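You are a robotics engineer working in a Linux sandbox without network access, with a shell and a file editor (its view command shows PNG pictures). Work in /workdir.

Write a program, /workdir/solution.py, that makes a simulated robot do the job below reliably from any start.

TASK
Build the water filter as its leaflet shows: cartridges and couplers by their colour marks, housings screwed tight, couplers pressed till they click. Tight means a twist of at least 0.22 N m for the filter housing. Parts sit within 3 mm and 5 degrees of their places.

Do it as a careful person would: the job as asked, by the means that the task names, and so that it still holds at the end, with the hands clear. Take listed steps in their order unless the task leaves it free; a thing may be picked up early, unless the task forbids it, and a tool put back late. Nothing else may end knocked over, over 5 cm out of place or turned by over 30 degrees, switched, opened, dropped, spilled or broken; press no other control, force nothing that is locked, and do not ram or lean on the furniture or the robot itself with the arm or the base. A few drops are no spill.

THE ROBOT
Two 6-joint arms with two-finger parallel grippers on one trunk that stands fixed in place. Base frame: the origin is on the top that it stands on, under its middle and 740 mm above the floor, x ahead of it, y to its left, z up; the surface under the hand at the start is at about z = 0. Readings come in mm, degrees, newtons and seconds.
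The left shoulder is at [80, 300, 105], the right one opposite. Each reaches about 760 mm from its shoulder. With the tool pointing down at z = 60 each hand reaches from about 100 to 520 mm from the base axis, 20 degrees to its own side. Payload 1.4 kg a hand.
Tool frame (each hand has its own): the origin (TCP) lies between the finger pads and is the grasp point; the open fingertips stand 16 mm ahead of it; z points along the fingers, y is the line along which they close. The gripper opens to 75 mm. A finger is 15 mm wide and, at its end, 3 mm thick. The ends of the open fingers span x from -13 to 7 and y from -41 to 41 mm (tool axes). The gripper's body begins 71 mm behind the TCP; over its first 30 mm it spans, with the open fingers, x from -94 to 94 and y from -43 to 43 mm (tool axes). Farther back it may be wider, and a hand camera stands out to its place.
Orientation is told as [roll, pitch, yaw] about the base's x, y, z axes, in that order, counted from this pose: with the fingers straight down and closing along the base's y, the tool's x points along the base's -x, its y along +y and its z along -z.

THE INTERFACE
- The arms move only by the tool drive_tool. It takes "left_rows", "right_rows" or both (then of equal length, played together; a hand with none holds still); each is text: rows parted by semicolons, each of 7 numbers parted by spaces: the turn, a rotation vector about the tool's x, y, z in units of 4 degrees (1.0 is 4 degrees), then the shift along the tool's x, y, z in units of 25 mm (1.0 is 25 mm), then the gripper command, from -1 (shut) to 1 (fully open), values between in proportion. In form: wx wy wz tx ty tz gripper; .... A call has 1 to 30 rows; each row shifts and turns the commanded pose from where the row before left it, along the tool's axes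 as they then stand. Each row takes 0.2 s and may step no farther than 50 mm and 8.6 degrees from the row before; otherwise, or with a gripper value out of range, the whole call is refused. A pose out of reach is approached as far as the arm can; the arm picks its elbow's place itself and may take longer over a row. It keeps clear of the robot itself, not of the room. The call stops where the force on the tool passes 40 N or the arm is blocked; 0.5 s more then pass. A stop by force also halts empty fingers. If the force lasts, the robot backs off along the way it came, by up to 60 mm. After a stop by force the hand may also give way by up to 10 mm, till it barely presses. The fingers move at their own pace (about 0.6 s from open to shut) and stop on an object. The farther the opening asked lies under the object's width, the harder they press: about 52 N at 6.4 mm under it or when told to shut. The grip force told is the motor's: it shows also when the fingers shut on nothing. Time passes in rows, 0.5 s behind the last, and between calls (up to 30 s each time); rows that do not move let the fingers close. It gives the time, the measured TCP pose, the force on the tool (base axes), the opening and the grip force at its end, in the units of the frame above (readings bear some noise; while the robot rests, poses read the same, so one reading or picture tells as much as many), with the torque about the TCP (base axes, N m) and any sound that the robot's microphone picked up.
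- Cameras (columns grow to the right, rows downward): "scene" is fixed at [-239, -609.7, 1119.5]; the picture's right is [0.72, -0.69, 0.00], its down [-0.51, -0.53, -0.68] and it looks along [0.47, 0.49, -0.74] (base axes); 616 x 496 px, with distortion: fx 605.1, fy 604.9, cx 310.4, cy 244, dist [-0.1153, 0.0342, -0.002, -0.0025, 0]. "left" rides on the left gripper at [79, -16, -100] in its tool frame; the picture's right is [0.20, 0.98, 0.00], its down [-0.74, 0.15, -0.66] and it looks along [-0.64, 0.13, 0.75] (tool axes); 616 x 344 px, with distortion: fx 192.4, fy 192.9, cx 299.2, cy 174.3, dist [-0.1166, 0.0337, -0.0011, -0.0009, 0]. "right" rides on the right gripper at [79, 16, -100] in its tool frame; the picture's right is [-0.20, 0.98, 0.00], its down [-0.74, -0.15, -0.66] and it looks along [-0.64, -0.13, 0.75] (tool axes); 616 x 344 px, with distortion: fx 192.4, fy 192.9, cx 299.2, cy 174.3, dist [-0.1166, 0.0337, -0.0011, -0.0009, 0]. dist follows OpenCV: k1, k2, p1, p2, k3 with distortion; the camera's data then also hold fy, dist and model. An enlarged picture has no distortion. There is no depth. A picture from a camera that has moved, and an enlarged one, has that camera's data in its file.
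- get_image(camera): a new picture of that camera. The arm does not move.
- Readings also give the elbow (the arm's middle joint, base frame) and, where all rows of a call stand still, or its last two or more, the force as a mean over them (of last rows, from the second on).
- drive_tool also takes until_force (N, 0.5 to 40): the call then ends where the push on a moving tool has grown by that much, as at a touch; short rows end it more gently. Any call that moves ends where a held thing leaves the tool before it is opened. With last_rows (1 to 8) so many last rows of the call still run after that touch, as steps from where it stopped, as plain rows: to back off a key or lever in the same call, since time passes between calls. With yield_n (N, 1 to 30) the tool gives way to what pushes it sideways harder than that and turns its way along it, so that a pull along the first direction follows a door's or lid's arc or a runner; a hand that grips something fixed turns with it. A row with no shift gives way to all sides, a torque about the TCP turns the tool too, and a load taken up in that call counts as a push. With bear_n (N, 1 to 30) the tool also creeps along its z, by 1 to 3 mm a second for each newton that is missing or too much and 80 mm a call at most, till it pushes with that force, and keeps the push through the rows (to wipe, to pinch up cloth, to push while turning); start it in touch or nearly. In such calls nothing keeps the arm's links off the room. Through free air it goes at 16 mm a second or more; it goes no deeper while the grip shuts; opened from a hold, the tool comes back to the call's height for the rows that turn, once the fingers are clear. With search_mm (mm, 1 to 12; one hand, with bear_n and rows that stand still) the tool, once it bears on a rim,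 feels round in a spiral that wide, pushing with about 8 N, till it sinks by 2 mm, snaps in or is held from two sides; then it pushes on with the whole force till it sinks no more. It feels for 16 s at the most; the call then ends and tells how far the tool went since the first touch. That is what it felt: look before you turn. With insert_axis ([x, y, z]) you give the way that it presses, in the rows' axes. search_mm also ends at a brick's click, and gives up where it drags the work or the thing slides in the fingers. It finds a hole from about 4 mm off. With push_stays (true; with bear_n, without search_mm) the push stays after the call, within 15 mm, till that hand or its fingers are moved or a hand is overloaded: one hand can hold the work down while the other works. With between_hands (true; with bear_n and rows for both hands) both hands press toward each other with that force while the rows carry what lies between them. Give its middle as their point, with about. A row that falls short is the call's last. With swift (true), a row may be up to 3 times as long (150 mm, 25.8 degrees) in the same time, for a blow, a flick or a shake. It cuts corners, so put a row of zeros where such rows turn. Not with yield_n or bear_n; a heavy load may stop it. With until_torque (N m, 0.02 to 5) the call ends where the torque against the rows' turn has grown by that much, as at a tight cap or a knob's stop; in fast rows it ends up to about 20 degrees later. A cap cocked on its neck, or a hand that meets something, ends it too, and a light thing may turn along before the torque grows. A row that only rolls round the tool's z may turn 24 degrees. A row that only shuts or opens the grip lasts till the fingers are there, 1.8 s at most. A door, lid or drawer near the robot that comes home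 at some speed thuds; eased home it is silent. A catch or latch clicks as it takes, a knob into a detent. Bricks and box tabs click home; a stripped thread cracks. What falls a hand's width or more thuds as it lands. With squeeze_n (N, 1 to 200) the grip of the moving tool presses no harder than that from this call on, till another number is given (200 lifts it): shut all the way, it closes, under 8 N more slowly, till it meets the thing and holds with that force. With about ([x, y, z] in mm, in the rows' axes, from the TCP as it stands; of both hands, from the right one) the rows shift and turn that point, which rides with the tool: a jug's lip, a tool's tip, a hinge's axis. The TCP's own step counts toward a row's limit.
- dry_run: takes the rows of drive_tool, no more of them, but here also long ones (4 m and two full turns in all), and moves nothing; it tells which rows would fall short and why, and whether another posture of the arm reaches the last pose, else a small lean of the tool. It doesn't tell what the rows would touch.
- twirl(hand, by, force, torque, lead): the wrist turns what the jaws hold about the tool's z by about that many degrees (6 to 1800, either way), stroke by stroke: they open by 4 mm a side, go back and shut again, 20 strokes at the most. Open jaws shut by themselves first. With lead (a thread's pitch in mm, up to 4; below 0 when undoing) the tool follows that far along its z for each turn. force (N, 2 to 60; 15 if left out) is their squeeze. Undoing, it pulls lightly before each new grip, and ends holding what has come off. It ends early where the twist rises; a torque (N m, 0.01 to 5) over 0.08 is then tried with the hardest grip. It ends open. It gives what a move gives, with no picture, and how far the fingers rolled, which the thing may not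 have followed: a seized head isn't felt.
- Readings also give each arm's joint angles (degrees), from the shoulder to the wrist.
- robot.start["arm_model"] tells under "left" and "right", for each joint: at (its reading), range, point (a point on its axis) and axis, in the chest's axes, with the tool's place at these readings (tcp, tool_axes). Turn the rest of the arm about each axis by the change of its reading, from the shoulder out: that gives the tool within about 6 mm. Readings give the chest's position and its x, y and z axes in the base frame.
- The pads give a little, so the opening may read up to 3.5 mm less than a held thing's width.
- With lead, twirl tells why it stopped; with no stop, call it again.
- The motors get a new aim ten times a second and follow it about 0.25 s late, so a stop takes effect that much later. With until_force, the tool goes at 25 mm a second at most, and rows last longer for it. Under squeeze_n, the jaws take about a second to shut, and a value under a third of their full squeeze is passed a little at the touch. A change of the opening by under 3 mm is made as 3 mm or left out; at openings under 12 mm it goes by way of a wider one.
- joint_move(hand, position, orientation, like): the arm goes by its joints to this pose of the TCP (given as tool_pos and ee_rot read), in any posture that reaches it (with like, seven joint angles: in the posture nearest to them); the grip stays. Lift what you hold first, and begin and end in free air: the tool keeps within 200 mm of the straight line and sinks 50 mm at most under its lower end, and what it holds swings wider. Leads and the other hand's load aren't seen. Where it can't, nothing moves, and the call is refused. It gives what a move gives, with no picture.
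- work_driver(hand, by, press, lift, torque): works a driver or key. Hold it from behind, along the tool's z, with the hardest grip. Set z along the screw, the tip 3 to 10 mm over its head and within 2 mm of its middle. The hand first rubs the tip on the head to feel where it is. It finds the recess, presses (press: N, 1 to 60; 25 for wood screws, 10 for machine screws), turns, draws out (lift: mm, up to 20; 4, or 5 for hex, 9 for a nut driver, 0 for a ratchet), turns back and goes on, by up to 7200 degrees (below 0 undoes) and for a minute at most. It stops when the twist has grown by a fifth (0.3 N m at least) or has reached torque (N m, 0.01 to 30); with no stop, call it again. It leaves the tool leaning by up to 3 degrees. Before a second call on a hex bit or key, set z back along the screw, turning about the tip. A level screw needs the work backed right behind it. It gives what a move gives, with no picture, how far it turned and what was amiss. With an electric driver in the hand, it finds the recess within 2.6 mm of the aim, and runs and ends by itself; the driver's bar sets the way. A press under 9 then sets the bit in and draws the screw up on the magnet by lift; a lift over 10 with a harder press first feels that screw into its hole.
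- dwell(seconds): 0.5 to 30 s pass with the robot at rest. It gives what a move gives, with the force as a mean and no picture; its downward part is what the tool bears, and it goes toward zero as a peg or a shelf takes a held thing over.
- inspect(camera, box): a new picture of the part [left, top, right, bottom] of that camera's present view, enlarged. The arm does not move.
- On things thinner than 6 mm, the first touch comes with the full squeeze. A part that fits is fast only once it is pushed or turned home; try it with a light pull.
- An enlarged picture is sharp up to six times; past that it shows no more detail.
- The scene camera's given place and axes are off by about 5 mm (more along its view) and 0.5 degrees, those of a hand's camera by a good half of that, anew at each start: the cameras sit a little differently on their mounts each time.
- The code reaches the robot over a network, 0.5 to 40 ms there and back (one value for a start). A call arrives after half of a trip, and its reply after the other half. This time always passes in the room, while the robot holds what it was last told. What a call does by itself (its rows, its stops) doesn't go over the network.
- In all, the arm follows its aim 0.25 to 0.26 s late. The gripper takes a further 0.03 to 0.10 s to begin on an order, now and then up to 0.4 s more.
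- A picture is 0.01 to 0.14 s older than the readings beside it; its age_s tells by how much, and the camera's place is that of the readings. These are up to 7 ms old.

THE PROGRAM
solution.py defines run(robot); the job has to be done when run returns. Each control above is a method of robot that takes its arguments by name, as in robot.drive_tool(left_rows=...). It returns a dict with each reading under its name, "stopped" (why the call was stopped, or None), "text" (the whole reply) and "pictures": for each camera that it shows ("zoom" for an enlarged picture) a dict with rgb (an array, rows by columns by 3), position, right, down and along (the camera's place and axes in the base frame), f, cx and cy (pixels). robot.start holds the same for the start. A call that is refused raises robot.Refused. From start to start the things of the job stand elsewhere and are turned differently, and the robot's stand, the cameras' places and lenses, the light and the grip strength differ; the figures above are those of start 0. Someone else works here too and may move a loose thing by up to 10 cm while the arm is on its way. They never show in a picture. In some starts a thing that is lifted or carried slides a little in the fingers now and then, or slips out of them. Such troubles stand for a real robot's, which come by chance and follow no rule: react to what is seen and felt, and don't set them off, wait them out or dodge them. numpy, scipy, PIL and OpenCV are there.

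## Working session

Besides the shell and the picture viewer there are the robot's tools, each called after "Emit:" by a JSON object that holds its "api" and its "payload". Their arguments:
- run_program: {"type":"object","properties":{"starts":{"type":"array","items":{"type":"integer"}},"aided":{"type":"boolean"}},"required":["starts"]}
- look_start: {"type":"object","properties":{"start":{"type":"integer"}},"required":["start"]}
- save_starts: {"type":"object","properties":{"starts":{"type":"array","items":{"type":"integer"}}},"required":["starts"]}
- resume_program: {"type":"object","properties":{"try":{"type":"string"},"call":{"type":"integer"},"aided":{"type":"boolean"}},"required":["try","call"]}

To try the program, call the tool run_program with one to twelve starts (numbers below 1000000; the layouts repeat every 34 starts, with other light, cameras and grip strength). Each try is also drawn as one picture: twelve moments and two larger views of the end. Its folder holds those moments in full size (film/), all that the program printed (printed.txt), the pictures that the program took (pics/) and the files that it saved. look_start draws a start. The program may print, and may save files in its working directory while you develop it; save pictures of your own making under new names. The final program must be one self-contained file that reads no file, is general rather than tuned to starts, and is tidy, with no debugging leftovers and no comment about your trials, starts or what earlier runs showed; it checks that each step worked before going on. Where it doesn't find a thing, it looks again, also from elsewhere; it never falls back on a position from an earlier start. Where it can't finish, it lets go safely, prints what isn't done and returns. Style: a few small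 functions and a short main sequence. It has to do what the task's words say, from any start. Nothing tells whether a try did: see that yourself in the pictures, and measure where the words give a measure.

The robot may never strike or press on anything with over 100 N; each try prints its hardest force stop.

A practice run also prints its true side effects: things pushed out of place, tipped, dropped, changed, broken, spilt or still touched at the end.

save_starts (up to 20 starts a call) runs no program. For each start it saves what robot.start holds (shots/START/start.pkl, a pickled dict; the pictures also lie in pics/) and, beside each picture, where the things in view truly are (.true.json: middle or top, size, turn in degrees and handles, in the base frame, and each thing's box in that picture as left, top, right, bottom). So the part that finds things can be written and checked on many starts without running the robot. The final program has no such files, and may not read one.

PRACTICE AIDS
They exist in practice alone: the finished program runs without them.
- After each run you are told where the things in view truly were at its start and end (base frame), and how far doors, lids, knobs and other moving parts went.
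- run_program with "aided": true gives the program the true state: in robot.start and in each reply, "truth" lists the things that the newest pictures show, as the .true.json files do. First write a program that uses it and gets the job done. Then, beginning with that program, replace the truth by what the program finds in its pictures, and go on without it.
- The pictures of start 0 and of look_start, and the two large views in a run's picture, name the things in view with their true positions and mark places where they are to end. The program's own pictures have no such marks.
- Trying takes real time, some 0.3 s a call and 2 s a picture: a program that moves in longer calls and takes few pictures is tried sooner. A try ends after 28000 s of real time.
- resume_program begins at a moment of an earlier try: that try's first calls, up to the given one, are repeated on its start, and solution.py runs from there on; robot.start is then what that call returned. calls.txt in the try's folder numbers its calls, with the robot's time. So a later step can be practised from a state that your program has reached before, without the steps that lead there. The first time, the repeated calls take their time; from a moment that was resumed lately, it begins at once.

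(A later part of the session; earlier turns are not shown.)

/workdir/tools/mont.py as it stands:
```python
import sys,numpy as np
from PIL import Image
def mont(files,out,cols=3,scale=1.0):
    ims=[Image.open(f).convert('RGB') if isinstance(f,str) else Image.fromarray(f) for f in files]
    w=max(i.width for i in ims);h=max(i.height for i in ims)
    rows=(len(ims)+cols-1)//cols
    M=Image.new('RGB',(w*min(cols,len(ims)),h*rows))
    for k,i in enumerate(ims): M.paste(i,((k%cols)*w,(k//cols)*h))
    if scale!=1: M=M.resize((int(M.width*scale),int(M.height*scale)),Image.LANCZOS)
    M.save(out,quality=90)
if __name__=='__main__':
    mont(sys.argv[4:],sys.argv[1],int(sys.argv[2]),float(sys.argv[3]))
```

```bash
cd /workdir; for s in 1 2 3 5 6; do echo == $s; grep -E 'TROUBLE|Stopped|  !|screw ->|END|table' runs/044_start$s/log.txt | cut -c1-230; done
```

```text
== 1
   ! right 1076.5 aim-q [ 17.27   6.25 -10.03  12.65  65.43  66.73] F [-4.5, -2.4, -0.2] stopped in row 5 (right hand): the torque grew by the amount asked; the commanded pose is now the measured one
    screw -> 722.4810350912633
   ! right 1169.9 aim-q [ 0.07 -0.11  0.12  0.39  0.32  0.03] F [-0.3, 0.0, -1.0] stopped in row 1 (right hand): the held thing left the tool; the commanded pose is now the measured one
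   ! right 1328.3 aim-q [-0.01 -0.34 -0.07  0.64 -0.19 -0.69] F [0.1, 1.4, -1.7] stopped in row 7 (right hand): the held thing left the tool; the commanded pose is now the measured one
[1328s] TROUBLE in screw: Trouble the right arm was stopped: stopped in row 7 (right hand): the held thing left the tool; the commanded pose is now the measured one < check < nudge < nudge < settle < settle < screw
   ! right 1395.7 aim-q [ 16.3   13.28 -18.27  25.5   55.5   61.54] F [-3.3, -0.2, -0.3] stopped in row 7 (right hand): the torque grew by the amount asked; the commanded pose is now the measured one
   ! right 1401.9 aim-q [-0.31  0.57  0.16  0.84 -0.02  0.48] F [-0.1, 0.0, 0.0] stopped in row 1 (right hand): the held thing left the tool; the commanded pose is now the measured one
    screw -> 116.06595923025782
   ! left 1663.4 aim-q [-15.08  13.46 -18.02  24.03 -52.54 -57.78] F [-0.4, 4.0, -3.0] stopped in row 8 (left hand): the torque grew by the amount asked; the commanded pose is now the measured one
    screw -> 736.8044202761116
   ! right 1789.8 aim-q [0.16 6.81 6.04 8.62 5.03 0.27] F [1.2, 0.9, 26.0] heard: snap
   ! left 1921.3 aim-q [0.23 5.9  4.79 4.91 4.47 0.01] F [-1.7, -1.0, 20.8] heard: snap
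[1943s cpu99] END [[0.0, 11.4, 0.0], [12.5, 0.0, 0.0], [0.0, 0.0, 11.8]]
== 2
   ! left 854.6 aim-q [ 0.17  0.87 -0.39  0.67 -0.21  0.64] F [-0.3, 0.5, 0.8] stopped in row 1 (left hand): the held thing left the tool; the commanded pose is now the measured one
   ! left 867.6 aim-q [ 0.26  0.79 -0.36  0.79 -0.28  0.41] F [0.7, 0.9, -0.7] stopped in row 1 (left hand): the held thing left the tool; the commanded pose is now the measured one
   ! left 901.0 aim-q [-19.68  11.17 -13.95  19.6  -62.57 -66.72] F [-2.2, 4.0, 0.6] stopped in row 6 (left hand): the torque grew by the amount asked; the commanded pose is now the measured one
    screw -> 731.6238804349663
[913s cpu77] carry white housing at [ 320. -143.   38.] up=False right h92 tilt 90 cost 5.5 -> table [ 380. -185.   38.] up=False
[941s] TROUBLE in carry: Trouble the right arm was stopped: it fell short < check < sweep < swing < travel < approach < pick < carry
[941s cpu81] carry white housing at [ 489. -138.   38.] up=False right h67 tilt 60 cost 7.3 -> table [170. 115.   0.] up=True
   ! left 1108.1 aim-q [ 0.03  0.15  0.    0.44 -0.62 -0.1 ] F [1.2, -2.4, 2.3] stopped in row 1 (left hand): the held thing left the tool; the commanded pose is now the measured one
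   ! left 1220.1 aim-q [-22.81   8.35  -9.24  13.5  -66.28 -69.09] F [-4.6, 6.7, -2.0] stopped in row 6 (left hand): the torque grew by the amount asked; the commanded pose is now the measured one
    screw -> 730.1081836757501
   ! right 1484.4 aim-q [ 14.75  10.   -15.35  19.95  55.45  56.25] F [-6.3, -1.5, -0.9] stopped in row 8 (right hand): the torque grew by the amount asked; the commanded pose is now the measured one
    screw -> 732.6343939581872
   ! left 1612.0 aim-q [0.   5.92 5.18 4.18 6.27 0.  ] F [4.0, -0.2, 25.5] heard: snap
[1617s cpu100] carry red coupler at [191. 274.  11.] up=False left h11 tilt -120 cost 10.8 -> table [144. 175.  12.] up=False
   ! left 1648.6 aim-q [ 1.03  5.74  5.25 -8.55  1.57  1.63] F [0.6, -1.4, 2.1] left hand out of reach, approached as far as the arm can: row 1 (row 1: the arm would meet the robot's body; short by 9.0 mm and 3.0 degrees)
[1649s] TROUBLE in carry: Trouble the left arm was stopped: it fell short < check < settle < settle < put_down < carry
   ! left 1656.2 aim-q [0.64 1.   1.21 1.01 1.99 0.79] F [3.7, -1.6, 2.2] left hand out of reach, approached as far as the arm can: row 15 (row 15: the arm would meet the robot's body; short by 3.0 mm and 1.0 degrees)
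   ! refused left it found no way there; nothing moved
   ! left 1658.1 aim-q [ 1.1   4.76  5.68 -9.24  1.95  1.38] F [2.7, -2.2, 1.0] left hand out of reach, approached as far as the arm can: row 1 (row 1: the arm would meet the robot's body; short by 13.0 mm and 2.0 degrees)
   ! right 1841.6 aim-q [ 0.11  6.48  4.38  5.05  4.34 -0.16] F [-1.7, -0.6, 21.6] heard: snap
[1866s cpu109] END [[0.9, 11.0, 0.0], [16.3, 0.0, 0.0], [0.0, 0.0, 15.3]]
== 3
   ! right 934.0 aim-q [-0.13  0.22 -0.08 -0.19  0.34 -0.1 ] F [-0.3, 0.2, 0.9] stopped in row 1 (right hand): the held thing left the tool; the commanded pose is now the measured one
   ! right 969.8 aim-q [ 11.21  11.85 -16.74  20.51  42.21  44.63] F [-1.0, 0.1, -0.1] stopped in row 10 (right hand): the torque grew by the amount asked; the commanded pose is now the measured one
    screw -> 752.934397458477
   ! left 1231.3 aim-q [ -4.81   9.49 -11.73  16.19 -18.73 -26.44] F [4.9, 2.3, 3.4] stopped in row 15 (left hand): the torque grew by the amount asked; the commanded pose is now the measured one
    screw -> 773.0028091573504
[1244s cpu82] carry white housing at [ 443. -209.   38.] up=False right h91 tilt 105 cost 6.7 -> table [ 275. -181.   38.] up=False
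[1378s] TROUBLE in carry: Trouble the white housing does not sit right < carry
   ! right 1520.3 aim-q [-0.09  0.23 -0.06 -0.    0.37 -0.24] F [-2.4, 1.3, 0.7] stopped in row 1 (right hand): the held thing left the tool; the commanded pose is now the measured one
   ! right 1524.4 aim-q [ 10.79  14.68 -18.78  25.37  36.54  46.26] F [-2.1, 2.8, 2.4] stopped in row 14 (right hand): the torque grew by the amount asked; the commanded pose is now the measured one
    screw -> 784.03919652417
   ! left 1649.9 aim-q [0.17 4.94 4.2  4.56 3.69 0.2 ] F [1.9, -0.1, 19.7] heard: snap
   ! right 1854.9 aim-q [0.05 6.16 4.38 4.16 6.06 0.06] F [-2.1, 0.4, 22.5] heard: snap
[1871s cpu106] END [[0.2, 14.6, 0.0], [13.8, 0.0, 0.0], [0.1, 0.4, 16.4]]
== 5
[801s] TROUBLE in carry: Trouble the white housing does not sit right < carry
   ! right 1061.0 aim-q [ 22.24  11.15 -17.04  22.25  80.31  94.42] F [-8.1, -1.2, -1.2] stopped in row 4 (right hand): the torque grew by the amount asked; the commanded pose is now the measured one
    screw -> 731.2995948528477
   ! left 1223.0 aim-q [ 0.01  0.08 -0.06  0.17 -0.22  0.04] F [-0.3, 1.6, -0.6] stopped in row 1 (left hand): the held thing left the tool; the commanded pose is now the measured one
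   ! left 1240.3 aim-q [ 0.05  0.06  0.05  0.23 -0.68 -0.25] F [-0.6, -0.1, 1.5] stopped in row 1 (left hand): the held thing left the tool; the commanded pose is now the measured one
   ! left 1318.9 aim-q [ -27.22    8.27   -9.9    13.58  -86.39 -105.62] F [-2.2, 7.0, -0.3] stopped in row 3 (left hand): the torque grew by the amount asked; the commanded pose is now the measured one
    screw -> 730.6886402709616
[1332s cpu91] carry white housing at [ 511. -288.   37.] up=False right h91 tilt 105 cost 5.8 -> table [ 335. -399.   38.] up=False
[1359s] TROUBLE in carry: Trouble the right arm was stopped: it fell short < check < sweep < travel < approach < pick < carry
[1376s cpu94] carry white housing at [ 511. -288.   37.] up=False right h91 tilt 120 cost 6.9 -> table [ 335. -399.   38.] up=False
   ! right 1637.3 aim-q [ 26.24  -0.76   1.32  -2.42  85.32 101.94] F [-7.0, 1.5, -0.5] stopped in row 4 (right hand): the torque grew by the amount asked; the commanded pose is now the measured one
    screw -> 727.1076585741786
[1654s cpu102] carry blue coupler at [ 173. -193.   12.] up=False left h39 tilt 120 cost 8.3 -> table [320. 314.  21.] up=False
   ! left 1799.7 aim-q [-0.01  5.72  4.72  3.6   3.97  0.08] F [-1.6, 0.5, 22.0] heard: snap
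[1867s] TROUBLE in carry: Trouble the red coupler is not seen in the hand < see_held < see_held < align < slip_on < carry
[1962s] TROUBLE in carry: Trouble the red coupler is not seen in the hand < see_held < see_held < align < slip_on < carry
   ! right 2119.6 aim-q [0.07 7.59 6.33 4.78 8.23 0.16] F [4.9, 0.7, 32.2] heard: snap
[2143s cpu119] END [[0.5, 13.2, 0.0], [14.0, 0.6, 0.0], [0.0, 0.0, 15.1]]
== 6
   ! left 1044.2 aim-q [ 0.08  0.13  0.12 -0.02 -0.33  0.03] F [0.5, 2.5, 0.2] stopped in row 1 (left hand): the held thing left the tool; the commanded pose is now the measured one
   ! left 1061.2 aim-q [-27.07   6.33  -7.24  11.11 -81.81 -93.39] F [-0.7, 4.2, -2.6] stopped in row 4 (left hand): the torque grew by the amount asked; the commanded pose is now the measured one
    screw -> 744.2769683538301
[1099s] TROUBLE in carry: Trouble the right arm was stopped: it fell short < check < sweep < swing < travel < approach < pick < carry
[1099s cpu97] carry white housing at [ 349. -332.   37.] up=False right h67 tilt 60 cost 6.3 -> table [290. 280.   9.] up=True
   ! left 1401.9 aim-q [-26.46  11.21 -11.25  17.3  -68.93 -76.45] F [0.2, 4.2, -1.5] stopped in row 5 (left hand): the torque grew by the amount asked; the commanded pose is now the measured one
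    screw -> 729.4752651656098
[1429s cpu109] carry white housing at [ 401. -169.   38.] up=False right h91 tilt 105 cost 5.3 -> table [ 335. -226.   38.] up=False
   ! right 1711.0 aim-q [ 20.62  15.79 -21.84  31.15  68.77  81.36] F [-5.4, 1.4, -3.0] stopped in row 7 (right hand): the torque grew by the amount asked; the commanded pose is now the measured one
    screw -> 748.57616755603
   ! left 1839.4 aim-q [0.13 4.82 4.46 2.19 3.87 0.22] F [0.3, -0.1, 23.6] heard: snap
   ! right 2120.6 aim-q [-0.    5.91  5.01  5.2   4.97 -0.04] F [1.2, -0.1, 23.5] heard: snap
[2144s cpu131] END [[1.2, 11.3, 0.0], [14.5, 0.3, 0.0], [0.0, 0.0, 15.0]]
```

```bash
cd /workdir; cat tools/fm.py; cat dev/undump.py; python3 tools/fm.py 044_0:243,244,258,259 2 1.0
```

```text
import sys; sys.path+=['/workdir/tools']
from mont import mont
import glob
# fm.py run:n,n,n run:n ...  [cols scale]
F=[];cols,scale=3,.8
for a in sys.argv[1:]:
    if ':' not in a: cols,scale=int(a.split(',')[0]),float(a.split(',')[1]); continue
    r,ns=a.split(':'); d=glob.glob(f'/workdir/runs/{r}*')[0] if '_' not in r else '/workdir/runs/'+r.replace('_','_start')
    for n in ns.split(','):
        if '-' in n: F+=[f'{d}/f{i:03d}.jpg' for i in range(int(n.split('-')[0]),int(n.split('-')[1])+1)]
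        else: F.append(f'{d}/f{int(n):03d}.jpg')
mont(F,'/workdir/pics/a.jpg',cols,scale)
import sys,pickle,glob,re,importlib,os; sys.path+=['/workdir/dev','/workdir/tools']
import numpy as np, cv2
from mont import mont
np.set_printoptions(precision=2,suppress=True,linewidth=170)
L=importlib.import_module(os.environ.get('LIB','lib')); globals().update({k:v for k,v in vars(L).items() if not k.startswith('__')})
KINDS={t.name:t for t in (make_base(),make_board(),make_fittings(),make_leaflet(),make_stand(),*make_parts())}
def thing(p):
    n,e,T=p
    if n=='base' and e:
        class B: base=KINDS['base'].at(T); seated=staticmethod(lambda:[seat(KINDS[k],s) for k,s in e])
        return Bench.assembly(B)
    return (Thing('arm',[Balls(e)]) if n=='balls' else make_fingers(e) if n=='fingers' else KINDS[n]).at(T)
def seat(p,s): p=p.at(None); p.seat=s; return p
def path(key):
    r,n=key.split(':'); return f'/workdir/runs/{r.replace("_","_start")}/v{int(n):03d}.pkl'
def undump(f):
    d=pickle.load(open(path(f) if ':' in f else f,'rb'))
    return View(np.float32(cv2.imdecode(d['jpg'],1))*1.3,d['f'],d['middle'],d['T'],[thing(p) for p in d['screens']]),thing(d['thing']),[thing(p) for p in d['others']],d['kind']
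def index(pattern):
    """key, kind, name, hand?, old score, guesses"""
    out=[]
    for d in sorted(glob.glob(f'/workdir/runs/{pattern}')):
        lines={int(m[1]):m[2] for m in re.finditer(r'^  f(\d+) (.*)',open(d+'/log.txt').read(),re.M)}
        for f in sorted(glob.glob(d+'/v*.pkl')):
            n=int(f.split('/v')[-1][:-4]); x=pickle.load(open(f,'rb')); l=lines.get(n,''); s=re.search(r' s(\d\.\d+)',l); g=re.search(r' n(\d+) ',l)
            out.append((d.split('/')[-1].replace('_start','_')+f':{n}',x['kind'],x['thing'][0],any(p[0]=='fingers' for p in x['screens']),float(s[1]) if s else 0,int(g[1]) if g else 1))
    return out
def pic(view,things,others=(),txt=''):
    im=np.ascontiguousarray(np.clip(view.rgb,0,255).astype('u1'))
    for t in things:
        p,u,n,c,_=outline(view,t,[*others,*view.screens])
        if len(u)==0: continue
        d,w=match_edges(view,u,n,c,2)
        for a,b,e in zip(u,w,d): cv2.circle(im,(int(a[0]+.5),int(a[1]+.5)),1,(0,255,0) if b>.25 and abs(e)<1.5 else (255,0,255),-1)
    cv2.putText(im,txt,(4,20),0,.6,(255,255,0),2); return im
def show(ims,cols=3,scale=.9): mont(ims,'/workdir/pics/a.jpg',cols,scale)Traceback (most recent call last):
  File "/workdir/tools/fm.py", line 7, in <module>
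    if ':' not in a: cols,scale=int(a.split(',')[0]),float(a.split(',')[1]); continue
                                                           ~~~~~~~~~~~~^^^
IndexError: list index out of range
```

View /workdir/pics/a.jpg

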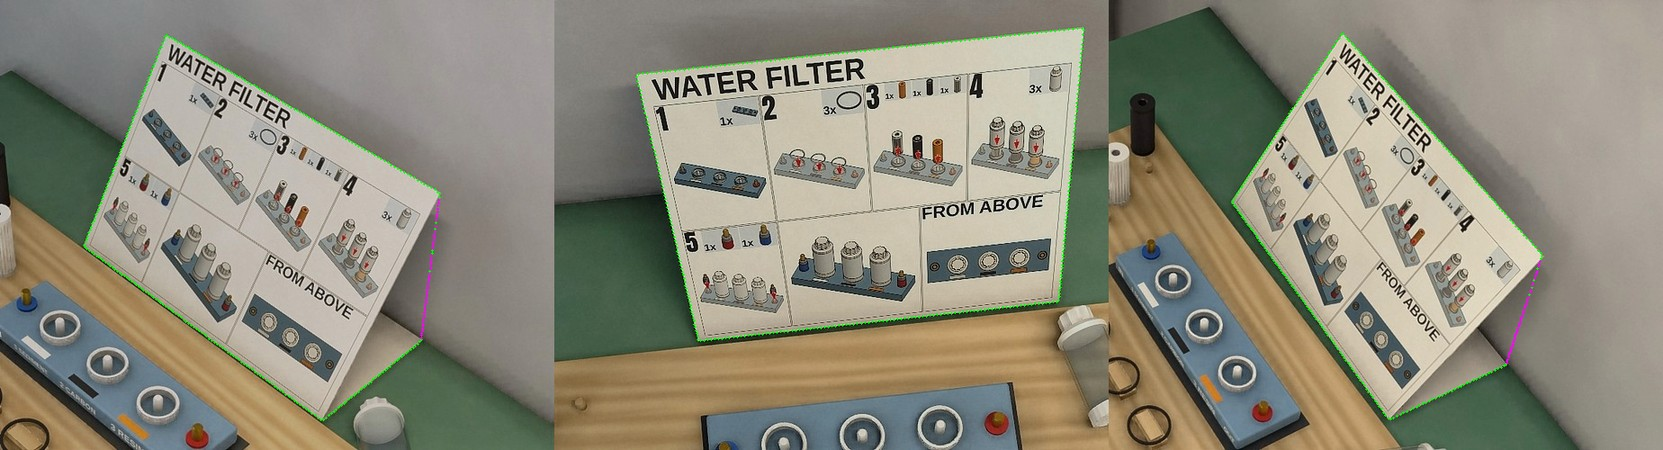

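```bash
cd /workdir; python3 tools/fm.py 044_0:243,244,258,259 2,1.0
```

```text
(no output)
```

View /workdir/pics/a.jpg

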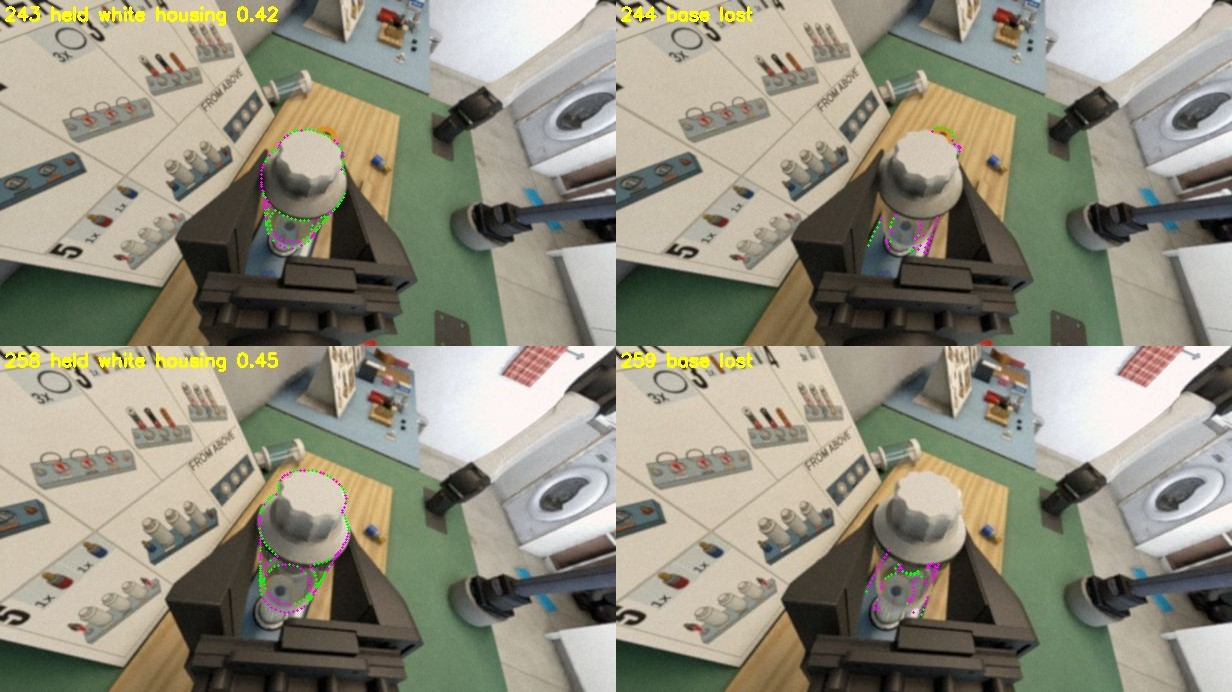

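```bash
cd /workdir; awk '/^\[1244s/,/^\[14[3-9][0-9]s/' runs/044_start3/log.txt | cut -c1-190 | tail -32; echo; awk '/^\[7[0-9][0-9]s/,/^\[8[3-9][0-9]s/' runs/044_start5/log.txt | cut -c1-190 | tail -34 | head -28
```

```text
  f291 base s0.50 change [-0.4  1.  -3.4 -0.1 -0.6  0. ]
     settle 1.3 5 miss [ 0.7  0.   2.6 -0.1 -0.2  0.1]
   relax slip_on t=1747.1 p [ 383.8 -136.7   95.8] F [-4.6, -0.1, 7.9] M [0.06, 0.21, -0.02] open 10.9 37.1 lead [-0.94  2.49  1.81 -2.49 -1.18  0.82]
  f292 held red coupler s0.46 change [-0.1 -0.3 -0.   0.  -0.  -0. ] opening 10.9
  f293 base s0.50 change [-0.9 -3.3 -4.  -0.4 -0.2 -0.4]
     settle 2.9 5 miss [-1.  -1.3  0.2 -0.7 -0.6 -0.7]
  f294 held red coupler s0.48 change [-0.  -0.1  0.1  0.   0.  -0. ] opening 10.9
  f295 base s0.49 change [ 0.2  1.8 -4.3 -0.  -0.   0.2]
     settle 3.5 5 miss [-0.7 -2.3 -1.4 -0.5 -0.8 -0.9]
  f296 held red coupler s0.48 change [ 0.2  0.1  0.   0.   0.  -0. ] opening 10.9
  f297 base s0.48 change [ 0.5 -0.5 -3.3 -0.2 -0.1  0.1]
     settle 2.6 5 miss [ 0.7  0.7 -1.6  0.4 -1.3 -0.6]
  f298 held red coupler s0.49 change [ 0.1  0.  -0.1  0.   0.  -0. ] opening 10.9
  f299 base s0.50 change [ 0.3  1.4 -2.6 -0.2 -0.4  0.4]
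     settle 1.3 5 miss [ 0.2 -0.4 -0.3  0.6 -1.6 -0.9]
   relax slip_on t=1803.3 p [ 384.  -136.5   94.9] F [-4.3, -4.8, 9.7] M [0.17, 0.19, -0.03] open 10.9 37.5 lead [-1.1   2.31  1.22 -1.95 -2.09  1.89]
  f300 base s0.47 change [-1.2 -3.3 -3.6 -0.2  0.3 -0.3]
  f301 red coupler n1 s0.47 at [ 395.  -138.2   69.1] moved [ 0.  -0.3  0.3] lean 0.6
    sits red coupler True
[1809s cpu105] press 
  f302 red coupler n1 s0.47 at [ 396.4 -137.6   70.4] moved [ 1.5  0.4 -1.5] lean 0.7
     settle 17.0 0 miss [-0.3 -1.4 -2.9 -0.5  0.2 -0.4]
  f303 red coupler n1 s0.46 at [ 397.4 -138.7   71.2] moved [ 1.  -1.   0.7] lean 1.0
     settle 7.4 2 miss [ 0.1 -1.2 -1.6  0.3 -0.4  1. ]
   ! right 1854.9 aim-q [0.05 6.16 4.38 4.16 6.06 0.06] F [-2.1, 0.4, 22.5] heard: snap
   relax press t=1854.9 p [ 393.2 -147.9   89.5] F [-2.1, 0.4, 22.5] M [0.25, -0.09, -0.01] open 10.7 50.7 lead [0.05 6.16 4.38 4.16 6.06 0.06]
[1860s cpu106] free_hand left
[1860s cpu106] free_hand right
   relax free_hand t=1859.9 p [ 397.6 -158.3  153.9] F [-9.0, 0.5, -4.4] M [-0.07, -0.1, -0.08] open 34.6 0.0 lead [-0.37  1.52 -1.49  1.66 -1.14 -0.8 ]
[1871s cpu106] END [[0.2, 14.6, 0.0], [13.8, 0.0, 0.0], [0.1, 0.4, 16.4]]
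left [[-23.0, 5.3, 2.8, 0.9, -1.2, 0.2], [-0.4, 1.0, 0.2, -3.8, -0.8, 4.5], [-0.2, -0.0, -0.1, -0.1, -0.2, -0.1], [2.0, -2.0, -4.2, -0.3, -0.3, -1.4]] [ 1.32  0.76 -5.82]
right [[-4.8, -1.5, -2.9, 0.1, -1.3, 0.0], [-0.0, 1.4, 0.1, 0.7, -0.8, -0.5], [-0.2, 0.0, 0.0, -0.0, -0.1, -0.2], [0.5, -0.3, -1.9, -0.5, -0.5, -0.2]] [-2.71 -1.48  0.68]
```

```bash
cd /workdir; awk '/^\[180[0-9]s/,/^\[21[0-9][0-9]s/' runs/044_start5/log.txt | cut -c1-170 | grep -v 'n25\|n1 s' | head -60; ls runs/044_start5 | grep -v '^[fv][0-9]' | head -40; head -c 1500 runs/044_start6/calls.txt
```

```text
[1804s cpu106] install red coupler x=148 setbacks=0 state s13 at 1804.1
[1804s cpu107] carry red coupler at [228. 140.  21.] up=False right h49 tilt -70 cost 5.2 seat
     settle 21.2 0 miss [ 1.9 -1.7 -1.6 -0.4  0.1 -0.3]
     settle 9.2 1 miss [ 0.  -0.9  1.9  0.4  0.7  0.3]
  f314 held red coupler s0.20 change [-0.3  0.2  0.5  0.   0.   0. ] opening 11.0
  f315 held lost, opening 11.0
[1867s] TROUBLE in carry: Trouble the red coupler is not seen in the hand < see_held < see_held < align < slip_on < carry
[1867s cpu108] free_hand left
[1867s cpu108] free_hand right
   relax free_hand t=1867.2 p [ 401.7 -153.5  129.3] F [0.6, -1.5, 2.3] M [-0.15, -0.11, 0.07] open 11.0 36.0 lead [ 0.54  0.67  0.93  0.3  -1.67  0.85]
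  f316 held red coupler s0.24 change [ 0.4  0.5  0.5  0.  -0.   0. ] opening 11.0
     settle 7.9 1 miss [ 0.3 -0.2  1.7  0.7  0.4 -0. ]
   relax put_down t=1890.9 p [170.6  -0.9  20.1] F [1.9, -1.0, 9.6] M [0.02, 0.1, 0.1] open 11.0 36.4 lead [ 0.57  1.35  1.48 -2.28  0.71  0.52]
[1915s cpu109] find_base 
  f318 base n34 s0.66 at [402.2   9.   86.4] moved [-8.7  0.3 -4.5] lean 0.5
[1915s cpu111] install red coupler x=148 setbacks=1 state s14 at 1914.9
[1915s cpu111] carry red coupler at [168.  21.  12.] up=False right h51 tilt -60 cost 3.0 seat
     settle 19.0 0 miss [ 0.7 -1.4 -3.1 -0.5 -0.1 -0.8]
     settle 8.1 1 miss [ 0.4  0.3 -1.   0.1  0.1 -0.1]
  f323 held red coupler s0.22 change [-0.3 -0.3 -0.1  0.  -0.   0. ] opening 11.0
  f324 held lost, opening 11.0
[1962s] TROUBLE in carry: Trouble the red coupler is not seen in the hand < see_held < see_held < align < slip_on < carry
[1962s cpu112] free_hand left
[1962s cpu112] free_hand right
   relax free_hand t=1962.3 p [ 404.9 -150.   132. ] F [-6.7, 1.1, -0.4] M [-0.19, -0.01, 0.03] open 11.0 35.7 lead [ 0.41  0.92 -0.91 -0.58 -1.65  0.9 ]
  f325 held red coupler s0.21 change [ 1.  -0.2  0.3  0.  -0.   0. ] opening 11.0
     settle 8.7 1 miss [ 0.3 -0.1 -0.2  1.5  0.8  0. ]
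   relax put_down t=1987.7 p [ 240.5 -198.9   58.8] F [3.1, -0.3, 6.0] M [-0.01, 0.19, -0.03] open 11.0 35.4 lead [ 0.49  1.05  0.52 -2.04 -0.66  0.77]
[2014s cpu112] find_base 
  f327 base n34 s0.66 at [402.2   9.   86.4] moved [-8.7  0.3 -4.5] lean 0.5
[2014s cpu114] install red coupler x=148 setbacks=2 state s15 at 2014.3
[2014s cpu115] carry red coupler at [ 250. -203.   35.] up=True right h53 tilt 30 cost 2.4 seat
     settle 18.2 0 miss [-0.7  0.6 -3.7 -0.5  1.   0.3]
     settle 7.8 1 miss [ 0.1  0.   3.7  0.9 -0.8 -0.7]
  f332 held red coupler s0.62 change [-0.5 -1.  -0.4 -0.1  0.   0.1] opening 11.0
  f333 held red coupler s0.55 change [ 0.1  1.6  0.2  0.  -0.  -0. ] opening 11.0
  f334 base s0.58 change [-1.  -0.1 -1.   0.3  0.1  0.3]
     settle 5.3 5 miss [ 1.3  0.8 -0.3  0.2 -0.7  1. ]
  f335 held red coupler s0.55 change [-0.2 -0.7 -0.   0.   0.  -0. ] opening 11.0
  f336 base s0.54 change [ 0.7 -1.7  0.8  0.1 -0.2 -0.3]
     settle 3.5 5 miss [ 0.1  0.1 -0.7  0.2  0.8 -2.3]
  f337 held red coupler s0.53 change [ 0.3  0.3  0.1  0.   0.  -0. ] opening 11.0
  f338 base s0.57 change [-0.2  0.8  1.4  0.5 -0.2  0.1]
     settle 1.2 2 miss [ 0.3  0.3 -0.3  0.1  0.5 -1.5]
   relax slip_on t=2088.6 p [ 401.1 -148.3   97.2] F [2.1, -2.3, 8.1] M [-0.04, 0.15, 0.08] open 11.0 36.4 lead [ 0.56  1.36  2.03 -2.03  1.4   0.21]
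  f339 base s0.61 change [ 0.   1.7  1.9  0.4 -0.5  0.2]
    sits red coupler True
[2094s cpu118] press 
     settle 16.3 0 miss [ 0.8 -2.7 -2.4 -0.4  0.4 -0.5]
     settle 8.4 1 miss [-0.1 -0.1  0.3  0.6  0.   0.3]
   ! right 2119.6 aim-q [0.07 7.59 6.33 4.78 8.23 0.16] F [4.9, 0.7, 32.2] heard: snap
   relax press t=2119.6 p [ 398.1 -149.4   86.3] F [4.9, 0.7, 32.2] M [0.23, 0.0, -0.01] open 11.0 52.2 lead [0.07 7.59 6.33 4.78 8.23 0.16]
[2124s cpu119] free_hand left
calls.txt
film
film.png
log.txt
pics
printed.txt
s01.pkl
s02.pkl
s03.pkl
s04.pkl
s05.pkl
s06.pkl
s07.pkl
s08.pkl
s09.pkl
s10.pkl
s11.pkl
s12.pkl
s13.pkl
s14.pkl
s15.pkl
solution.py
1 2.3 s drive_tool
2 3.0 s joint_move
3 5.1 s drive_tool
4 5.8 s joint_move
5 11.2 s drive_tool
6 11.9 s joint_move
7 18.4 s drive_tool
8 20.9 s drive_tool
9 26.4 s drive_tool
10 27.1 s joint_move
11 33.6 s drive_tool
12 37.3 s drive_tool
13 37.3 s inspect
14 37.5 s inspect
15 37.6 s inspect
16 38.5 s inspect
17 38.7 s inspect
18 38.8 s inspect
19 38.9 s inspect
20 39.0 s inspect
21 39.0 s inspect
22 39.0 s inspect
23 39.1 s inspect
24 39.1 s inspect
25 45.5 s inspect
26 45.6 s inspect
27 45.9 s inspect
28 49.0 s inspect
29 53.3 s inspect
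30 61.1 s inspect
31 61.2 s inspect
32 61.4 s inspect
33 69.1 s inspect
34 69.2 s inspect
35 69.3 s inspect
36 69.3 s inspect
37 69.7 s inspect
38 76.8 s drive_tool
39 79.3 s drive_tool
40 85.5 s drive_tool
41 86.2 s joint_move
42 87.2 s dwell
43 87.2 s inspect
44 87.6 s inspect
45 94.2 s drive_tool
46 95.1 s drive_tool
47 95.8 s joint_move
48 96.8 s dwell
49 96.8 s inspect
50 97.2 s inspect
51 102.4 s drive_tool
52 103.1 s joint_move
53 104.1 s dwell
54 104.1 s inspect
55 104.5 s inspect
56 110.1 s drive_tool
57 110.8 s joint_move
58 111.8 s dwell
59 111.8 s inspect
60 117.4 s drive_tool
61 118.1 s joint_move
62 119.1 s dwell
63 119.1 s inspect
64 126.0 s drive_tool
65 127.1 s drive_tool
66 127.8 s joint_move
67 128.8 s dwell
68 128.8 s inspect
69 134.0 s drive_tool
70 134.7 s joint_move
71 135.7 s dwell
72 135.7 s inspect
73 138.8 s drive_tool
74 139.5 s joint_move
75 140.5 s dwell
76 140.5 s inspect
77 143.6 s drive_tool
78 144.3 s joint_
```

```bash
cd /workdir; grep -B14 'does not sit right' runs/044_start3/log.txt | cut -c1-170;  grep -B12 -A9 'does not sit right' runs/044_start5/log.txt | cut -c1-170 | grep -v free_hand; cat runs/044_start5/printed.txt | head -40 | cut -c1-200
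```

```text
     settle 2.1 3 miss [-0.4 -0.1  0.1 -1.2  0.7  0.5]
  f254 held white housing s0.47 change [-0.2  0.5  0.1  0.  -0.  -0. ] opening 54.6
  f255 base s0.54 change [-0.9  1.5 -0.8  0.3 -0.1  0.1]
     settle 1.3 3 miss [-0.1  0.1 -1.  -0.3  1.4 -0.6]
  f256 held white housing s0.47 change [ 0.2 -0.5 -0.3 -0.   0.   0. ] opening 54.6
  f257 base s0.55 change [ 0.5 -1.8 -1.4  0.  -0.2  0.1]
     settle 1.8 2 miss [-0.4  0.1 -0.6 -0.9  1.   0.2]
  f258 held white housing s0.48 change [-0.2  0.3  0.2 -0.   0.   0. ] opening 54.6
  f259 base s0.55 change [-0.5  1.6 -1.   0.2  0.  -0.2]
     settle 1.3 2 miss [-0.1  0.1 -0.6 -0.5  1.  -0.1]
   relax slip_on t=1372.4 p [391.  -76.  111.7] F [-2.7, -4.4, 11.2] M [-0.35, 0.35, 0.1] open 54.3 29.6 lead [ 0.48  1.95  1.59 -3.31 -1.11  1.25]
  f260 base s0.52 change [ 1.8 -1.1  0.4  0.4 -0.6 -0. ]
  f261 white housing n1 s0.31 at [395.9 -74.2 120. ] moved [-0.1  0.4  6.8] lean 0.8
    sits white housing False
[1378s] TROUBLE in carry: Trouble the white housing does not sit right < carry
  f202 base s0.56 change [ 1.4 -1.4 -1.6  0.  -0.1 -0.3]
     settle 1.6 5 miss [-0.2  0.3 -1.2 -2.1  0.6  0.5]
  f203 held white housing s0.39 change [ 0.  -0.3  0.  -0.  -0.   0. ] opening 55.1
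  f204 base s0.59 change [-1.1  0.8 -1.6  0.2 -0.1  0.2]
     settle 1.7 5 miss [ 0.  -0.3 -0.9 -2.3  0.8 -0.2]
  f205 held white housing s0.40 change [ 0.3 -0.   0.1 -0.1  0.   0.1] opening 55.1
  f206 base s0.59 change [-0.2  1.   0.9  0.4 -0.4  0.1]
     settle 2.2 5 miss [-0.   0.2  1.2 -1.6  0.4  1.3]
   relax slip_on t=795.1 p [399.4   7.1 116.4] F [-1.0, 1.1, 5.7] M [-0.05, 0.13, 0.09] open 55.1 30.4 lead [-0.56  1.7   1.22  1.42  1.32  0.66]
  f207 base s0.40 change [ 0.8  0.6  2.   0.3 -0.2 -0.2]
  f208 white housing n1 s0.28 at [395.5  10.5 113.1] moved [-6.1  5.  -2.2] lean 0.7
    sits white housing False
[801s] TROUBLE in carry: Trouble the white housing does not sit right < carry
[821s cpu73] find_base 
  f209 base n34 s0.67 at [402.8   9.1  69. ] moved [-8.1  0.4 -4. ] lean 0.7
  f210 base n1 s0.67 at [403.6  10.2  66.6] moved [ 0.8  1.1 -2.3] lean 0.8
[821s cpu75] install white housing x=0 setbacks=1 state s08 at 821.3
  f211 white housing n1 s0.65 at [394.1  11.1 106.4] moved [-6.9  4.2 -7. ] lean 4.7
    sits white housing False
```

```bash
cd /workdir; python3 tools/fm.py 044_3:258,261,264 044_5:205,208,211,314,315,324 3,0.9; grep -A30 'install white housing x=0 setbacks=1' runs/044_start5/log.txt | cut -c1-170 | head -40; grep -A8 'does not sit right' runs/044_start3/log.txt | cut -c1-170 | grep -v free_hand
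```

```text
[821s cpu75] install white housing x=0 setbacks=1 state s08 at 821.3
  f211 white housing n1 s0.65 at [394.1  11.1 106.4] moved [-6.9  4.2 -7. ] lean 4.7
    sits white housing False
  f212 white housing n1 s0.75 at [ 405.4 -345.9   31.2] moved [ 2.8  1.9 -6.4] lean 90.0
  f213 white housing n1 s0.64 at [394.2  11.1 106.5] moved [ 0.1 -0.   0.1] lean 4.8
  f214 white housing n1 s0.74 at [ 514.7 -284.6   29.3] moved [ 3.3  2.8 -7.9] lean 90.2
  f215 blue coupler n1 s0.62 at [ 174.  -191.9    8.7] moved [ 0.7  1.6 -3.8] lean 89.2
  f216 red coupler n1 s0.57 at [227.5 139.7  22.4] moved [-0.2 -0.6  0.9] lean 89.2
[821s cpu77] carry white housing at [395.  12. 104.] up=True right h68 tilt 30 cost 3.1 seat
  f217 white housing n1 s0.53 at [389.6   6.5 112.6] moved [-5.5 -5.9  8.4] lean 5.1
     settle 10.2 1 miss [-1.   1.  -1.8 -0.8 -0.4  0.2]
  f218 white housing n1 s0.47 at [388.2   7.9 115.8] moved [-1.4  1.3  3.2] lean 5.1
  f219 white housing n25 s0.36 at [396.1   5.9 110.8] moved [ 6.6 -0.6  6.4] lean 1.4
     settle 6.8 2 miss [-0.1  0.2  2.1 -0.5 -0.5  0.5]
  f220 held white housing s0.42 change [-0.1 -0.4  0.5 -0.1  0.   0.1] opening 54.7
  f221 held white housing s0.45 change [-0.1  0.7 -0.4 -0.1 -0.   0.1] opening 54.7
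  f222 base s0.57 change [ 0.4 -0.5 -1.  -0.4 -0.1 -0.5]
     settle 4.8 2 miss [ 0.5 -0.4 -4.2  0.7  1.2 -1. ]
  f223 held white housing s0.43 change [-0.2 -0.1  0.7  0.  -0.  -0. ] opening 54.7
  f224 base s0.57 change [ 1.9 -1.1 -0.8 -0.1 -0.3  0.2]
     settle 2.5 1 miss [-0.3 -0.5  4.3  0.8  0.1 -0.1]
  f225 held white housing s0.40 change [-0.1 -0.3  0.2  0.1 -0.  -0. ] opening 54.7
  f226 base s0.55 change [-2.6  0.3 -2.1 -0.1 -0.1  0.1]
     settle 3.8 5 miss [-0.6 -0.2  1.1 -0.5  1.1  0.8]
  f227 held white housing s0.40 change [-0.3  0.4  0.  -0.  -0.   0. ] opening 54.7
  f228 base s0.54 change [ 1.2 -0.5  1.5  0.  -0.5 -0.2]
     settle 2.2 5 miss [-0.3 -0.2  2.1 -0.5  0.8  1.5]
  f229 held white housing s0.40 change [-0.  -0.2  0.1 -0.  -0.   0. ] opening 54.7
  f230 base s0.56 change [ 0.7 -0.6  1.3  0.1 -0.4 -0. ]
     settle 1.4 5 miss [ 1.   0.4  1.  -0.4  0.6  0.6]
  f231 held white housing s0.41 change [-0.  -0.1 -0.2  0.1 -0.  -0. ] opening 54.7
[1378s] TROUBLE in carry: Trouble the white housing does not sit right < carry
[1392s cpu88] find_base 
  f262 base n34 s0.57 at [395.7  11.9  92. ] moved [-9.8 -1.   1.1] lean 0.3
  f263 base n1 s0.58 at [395.4  11.9  92.5] moved [-0.3 -0.   0.5] lean 0.4
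[1392s cpu90] install white housing x=85 setbacks=1 state s10 at 1391.5
  f264 white housing n1 s0.80 at [396.7 -73.7 112.8] moved [ 0.6 -0.7 -0.6] lean 0.3
```

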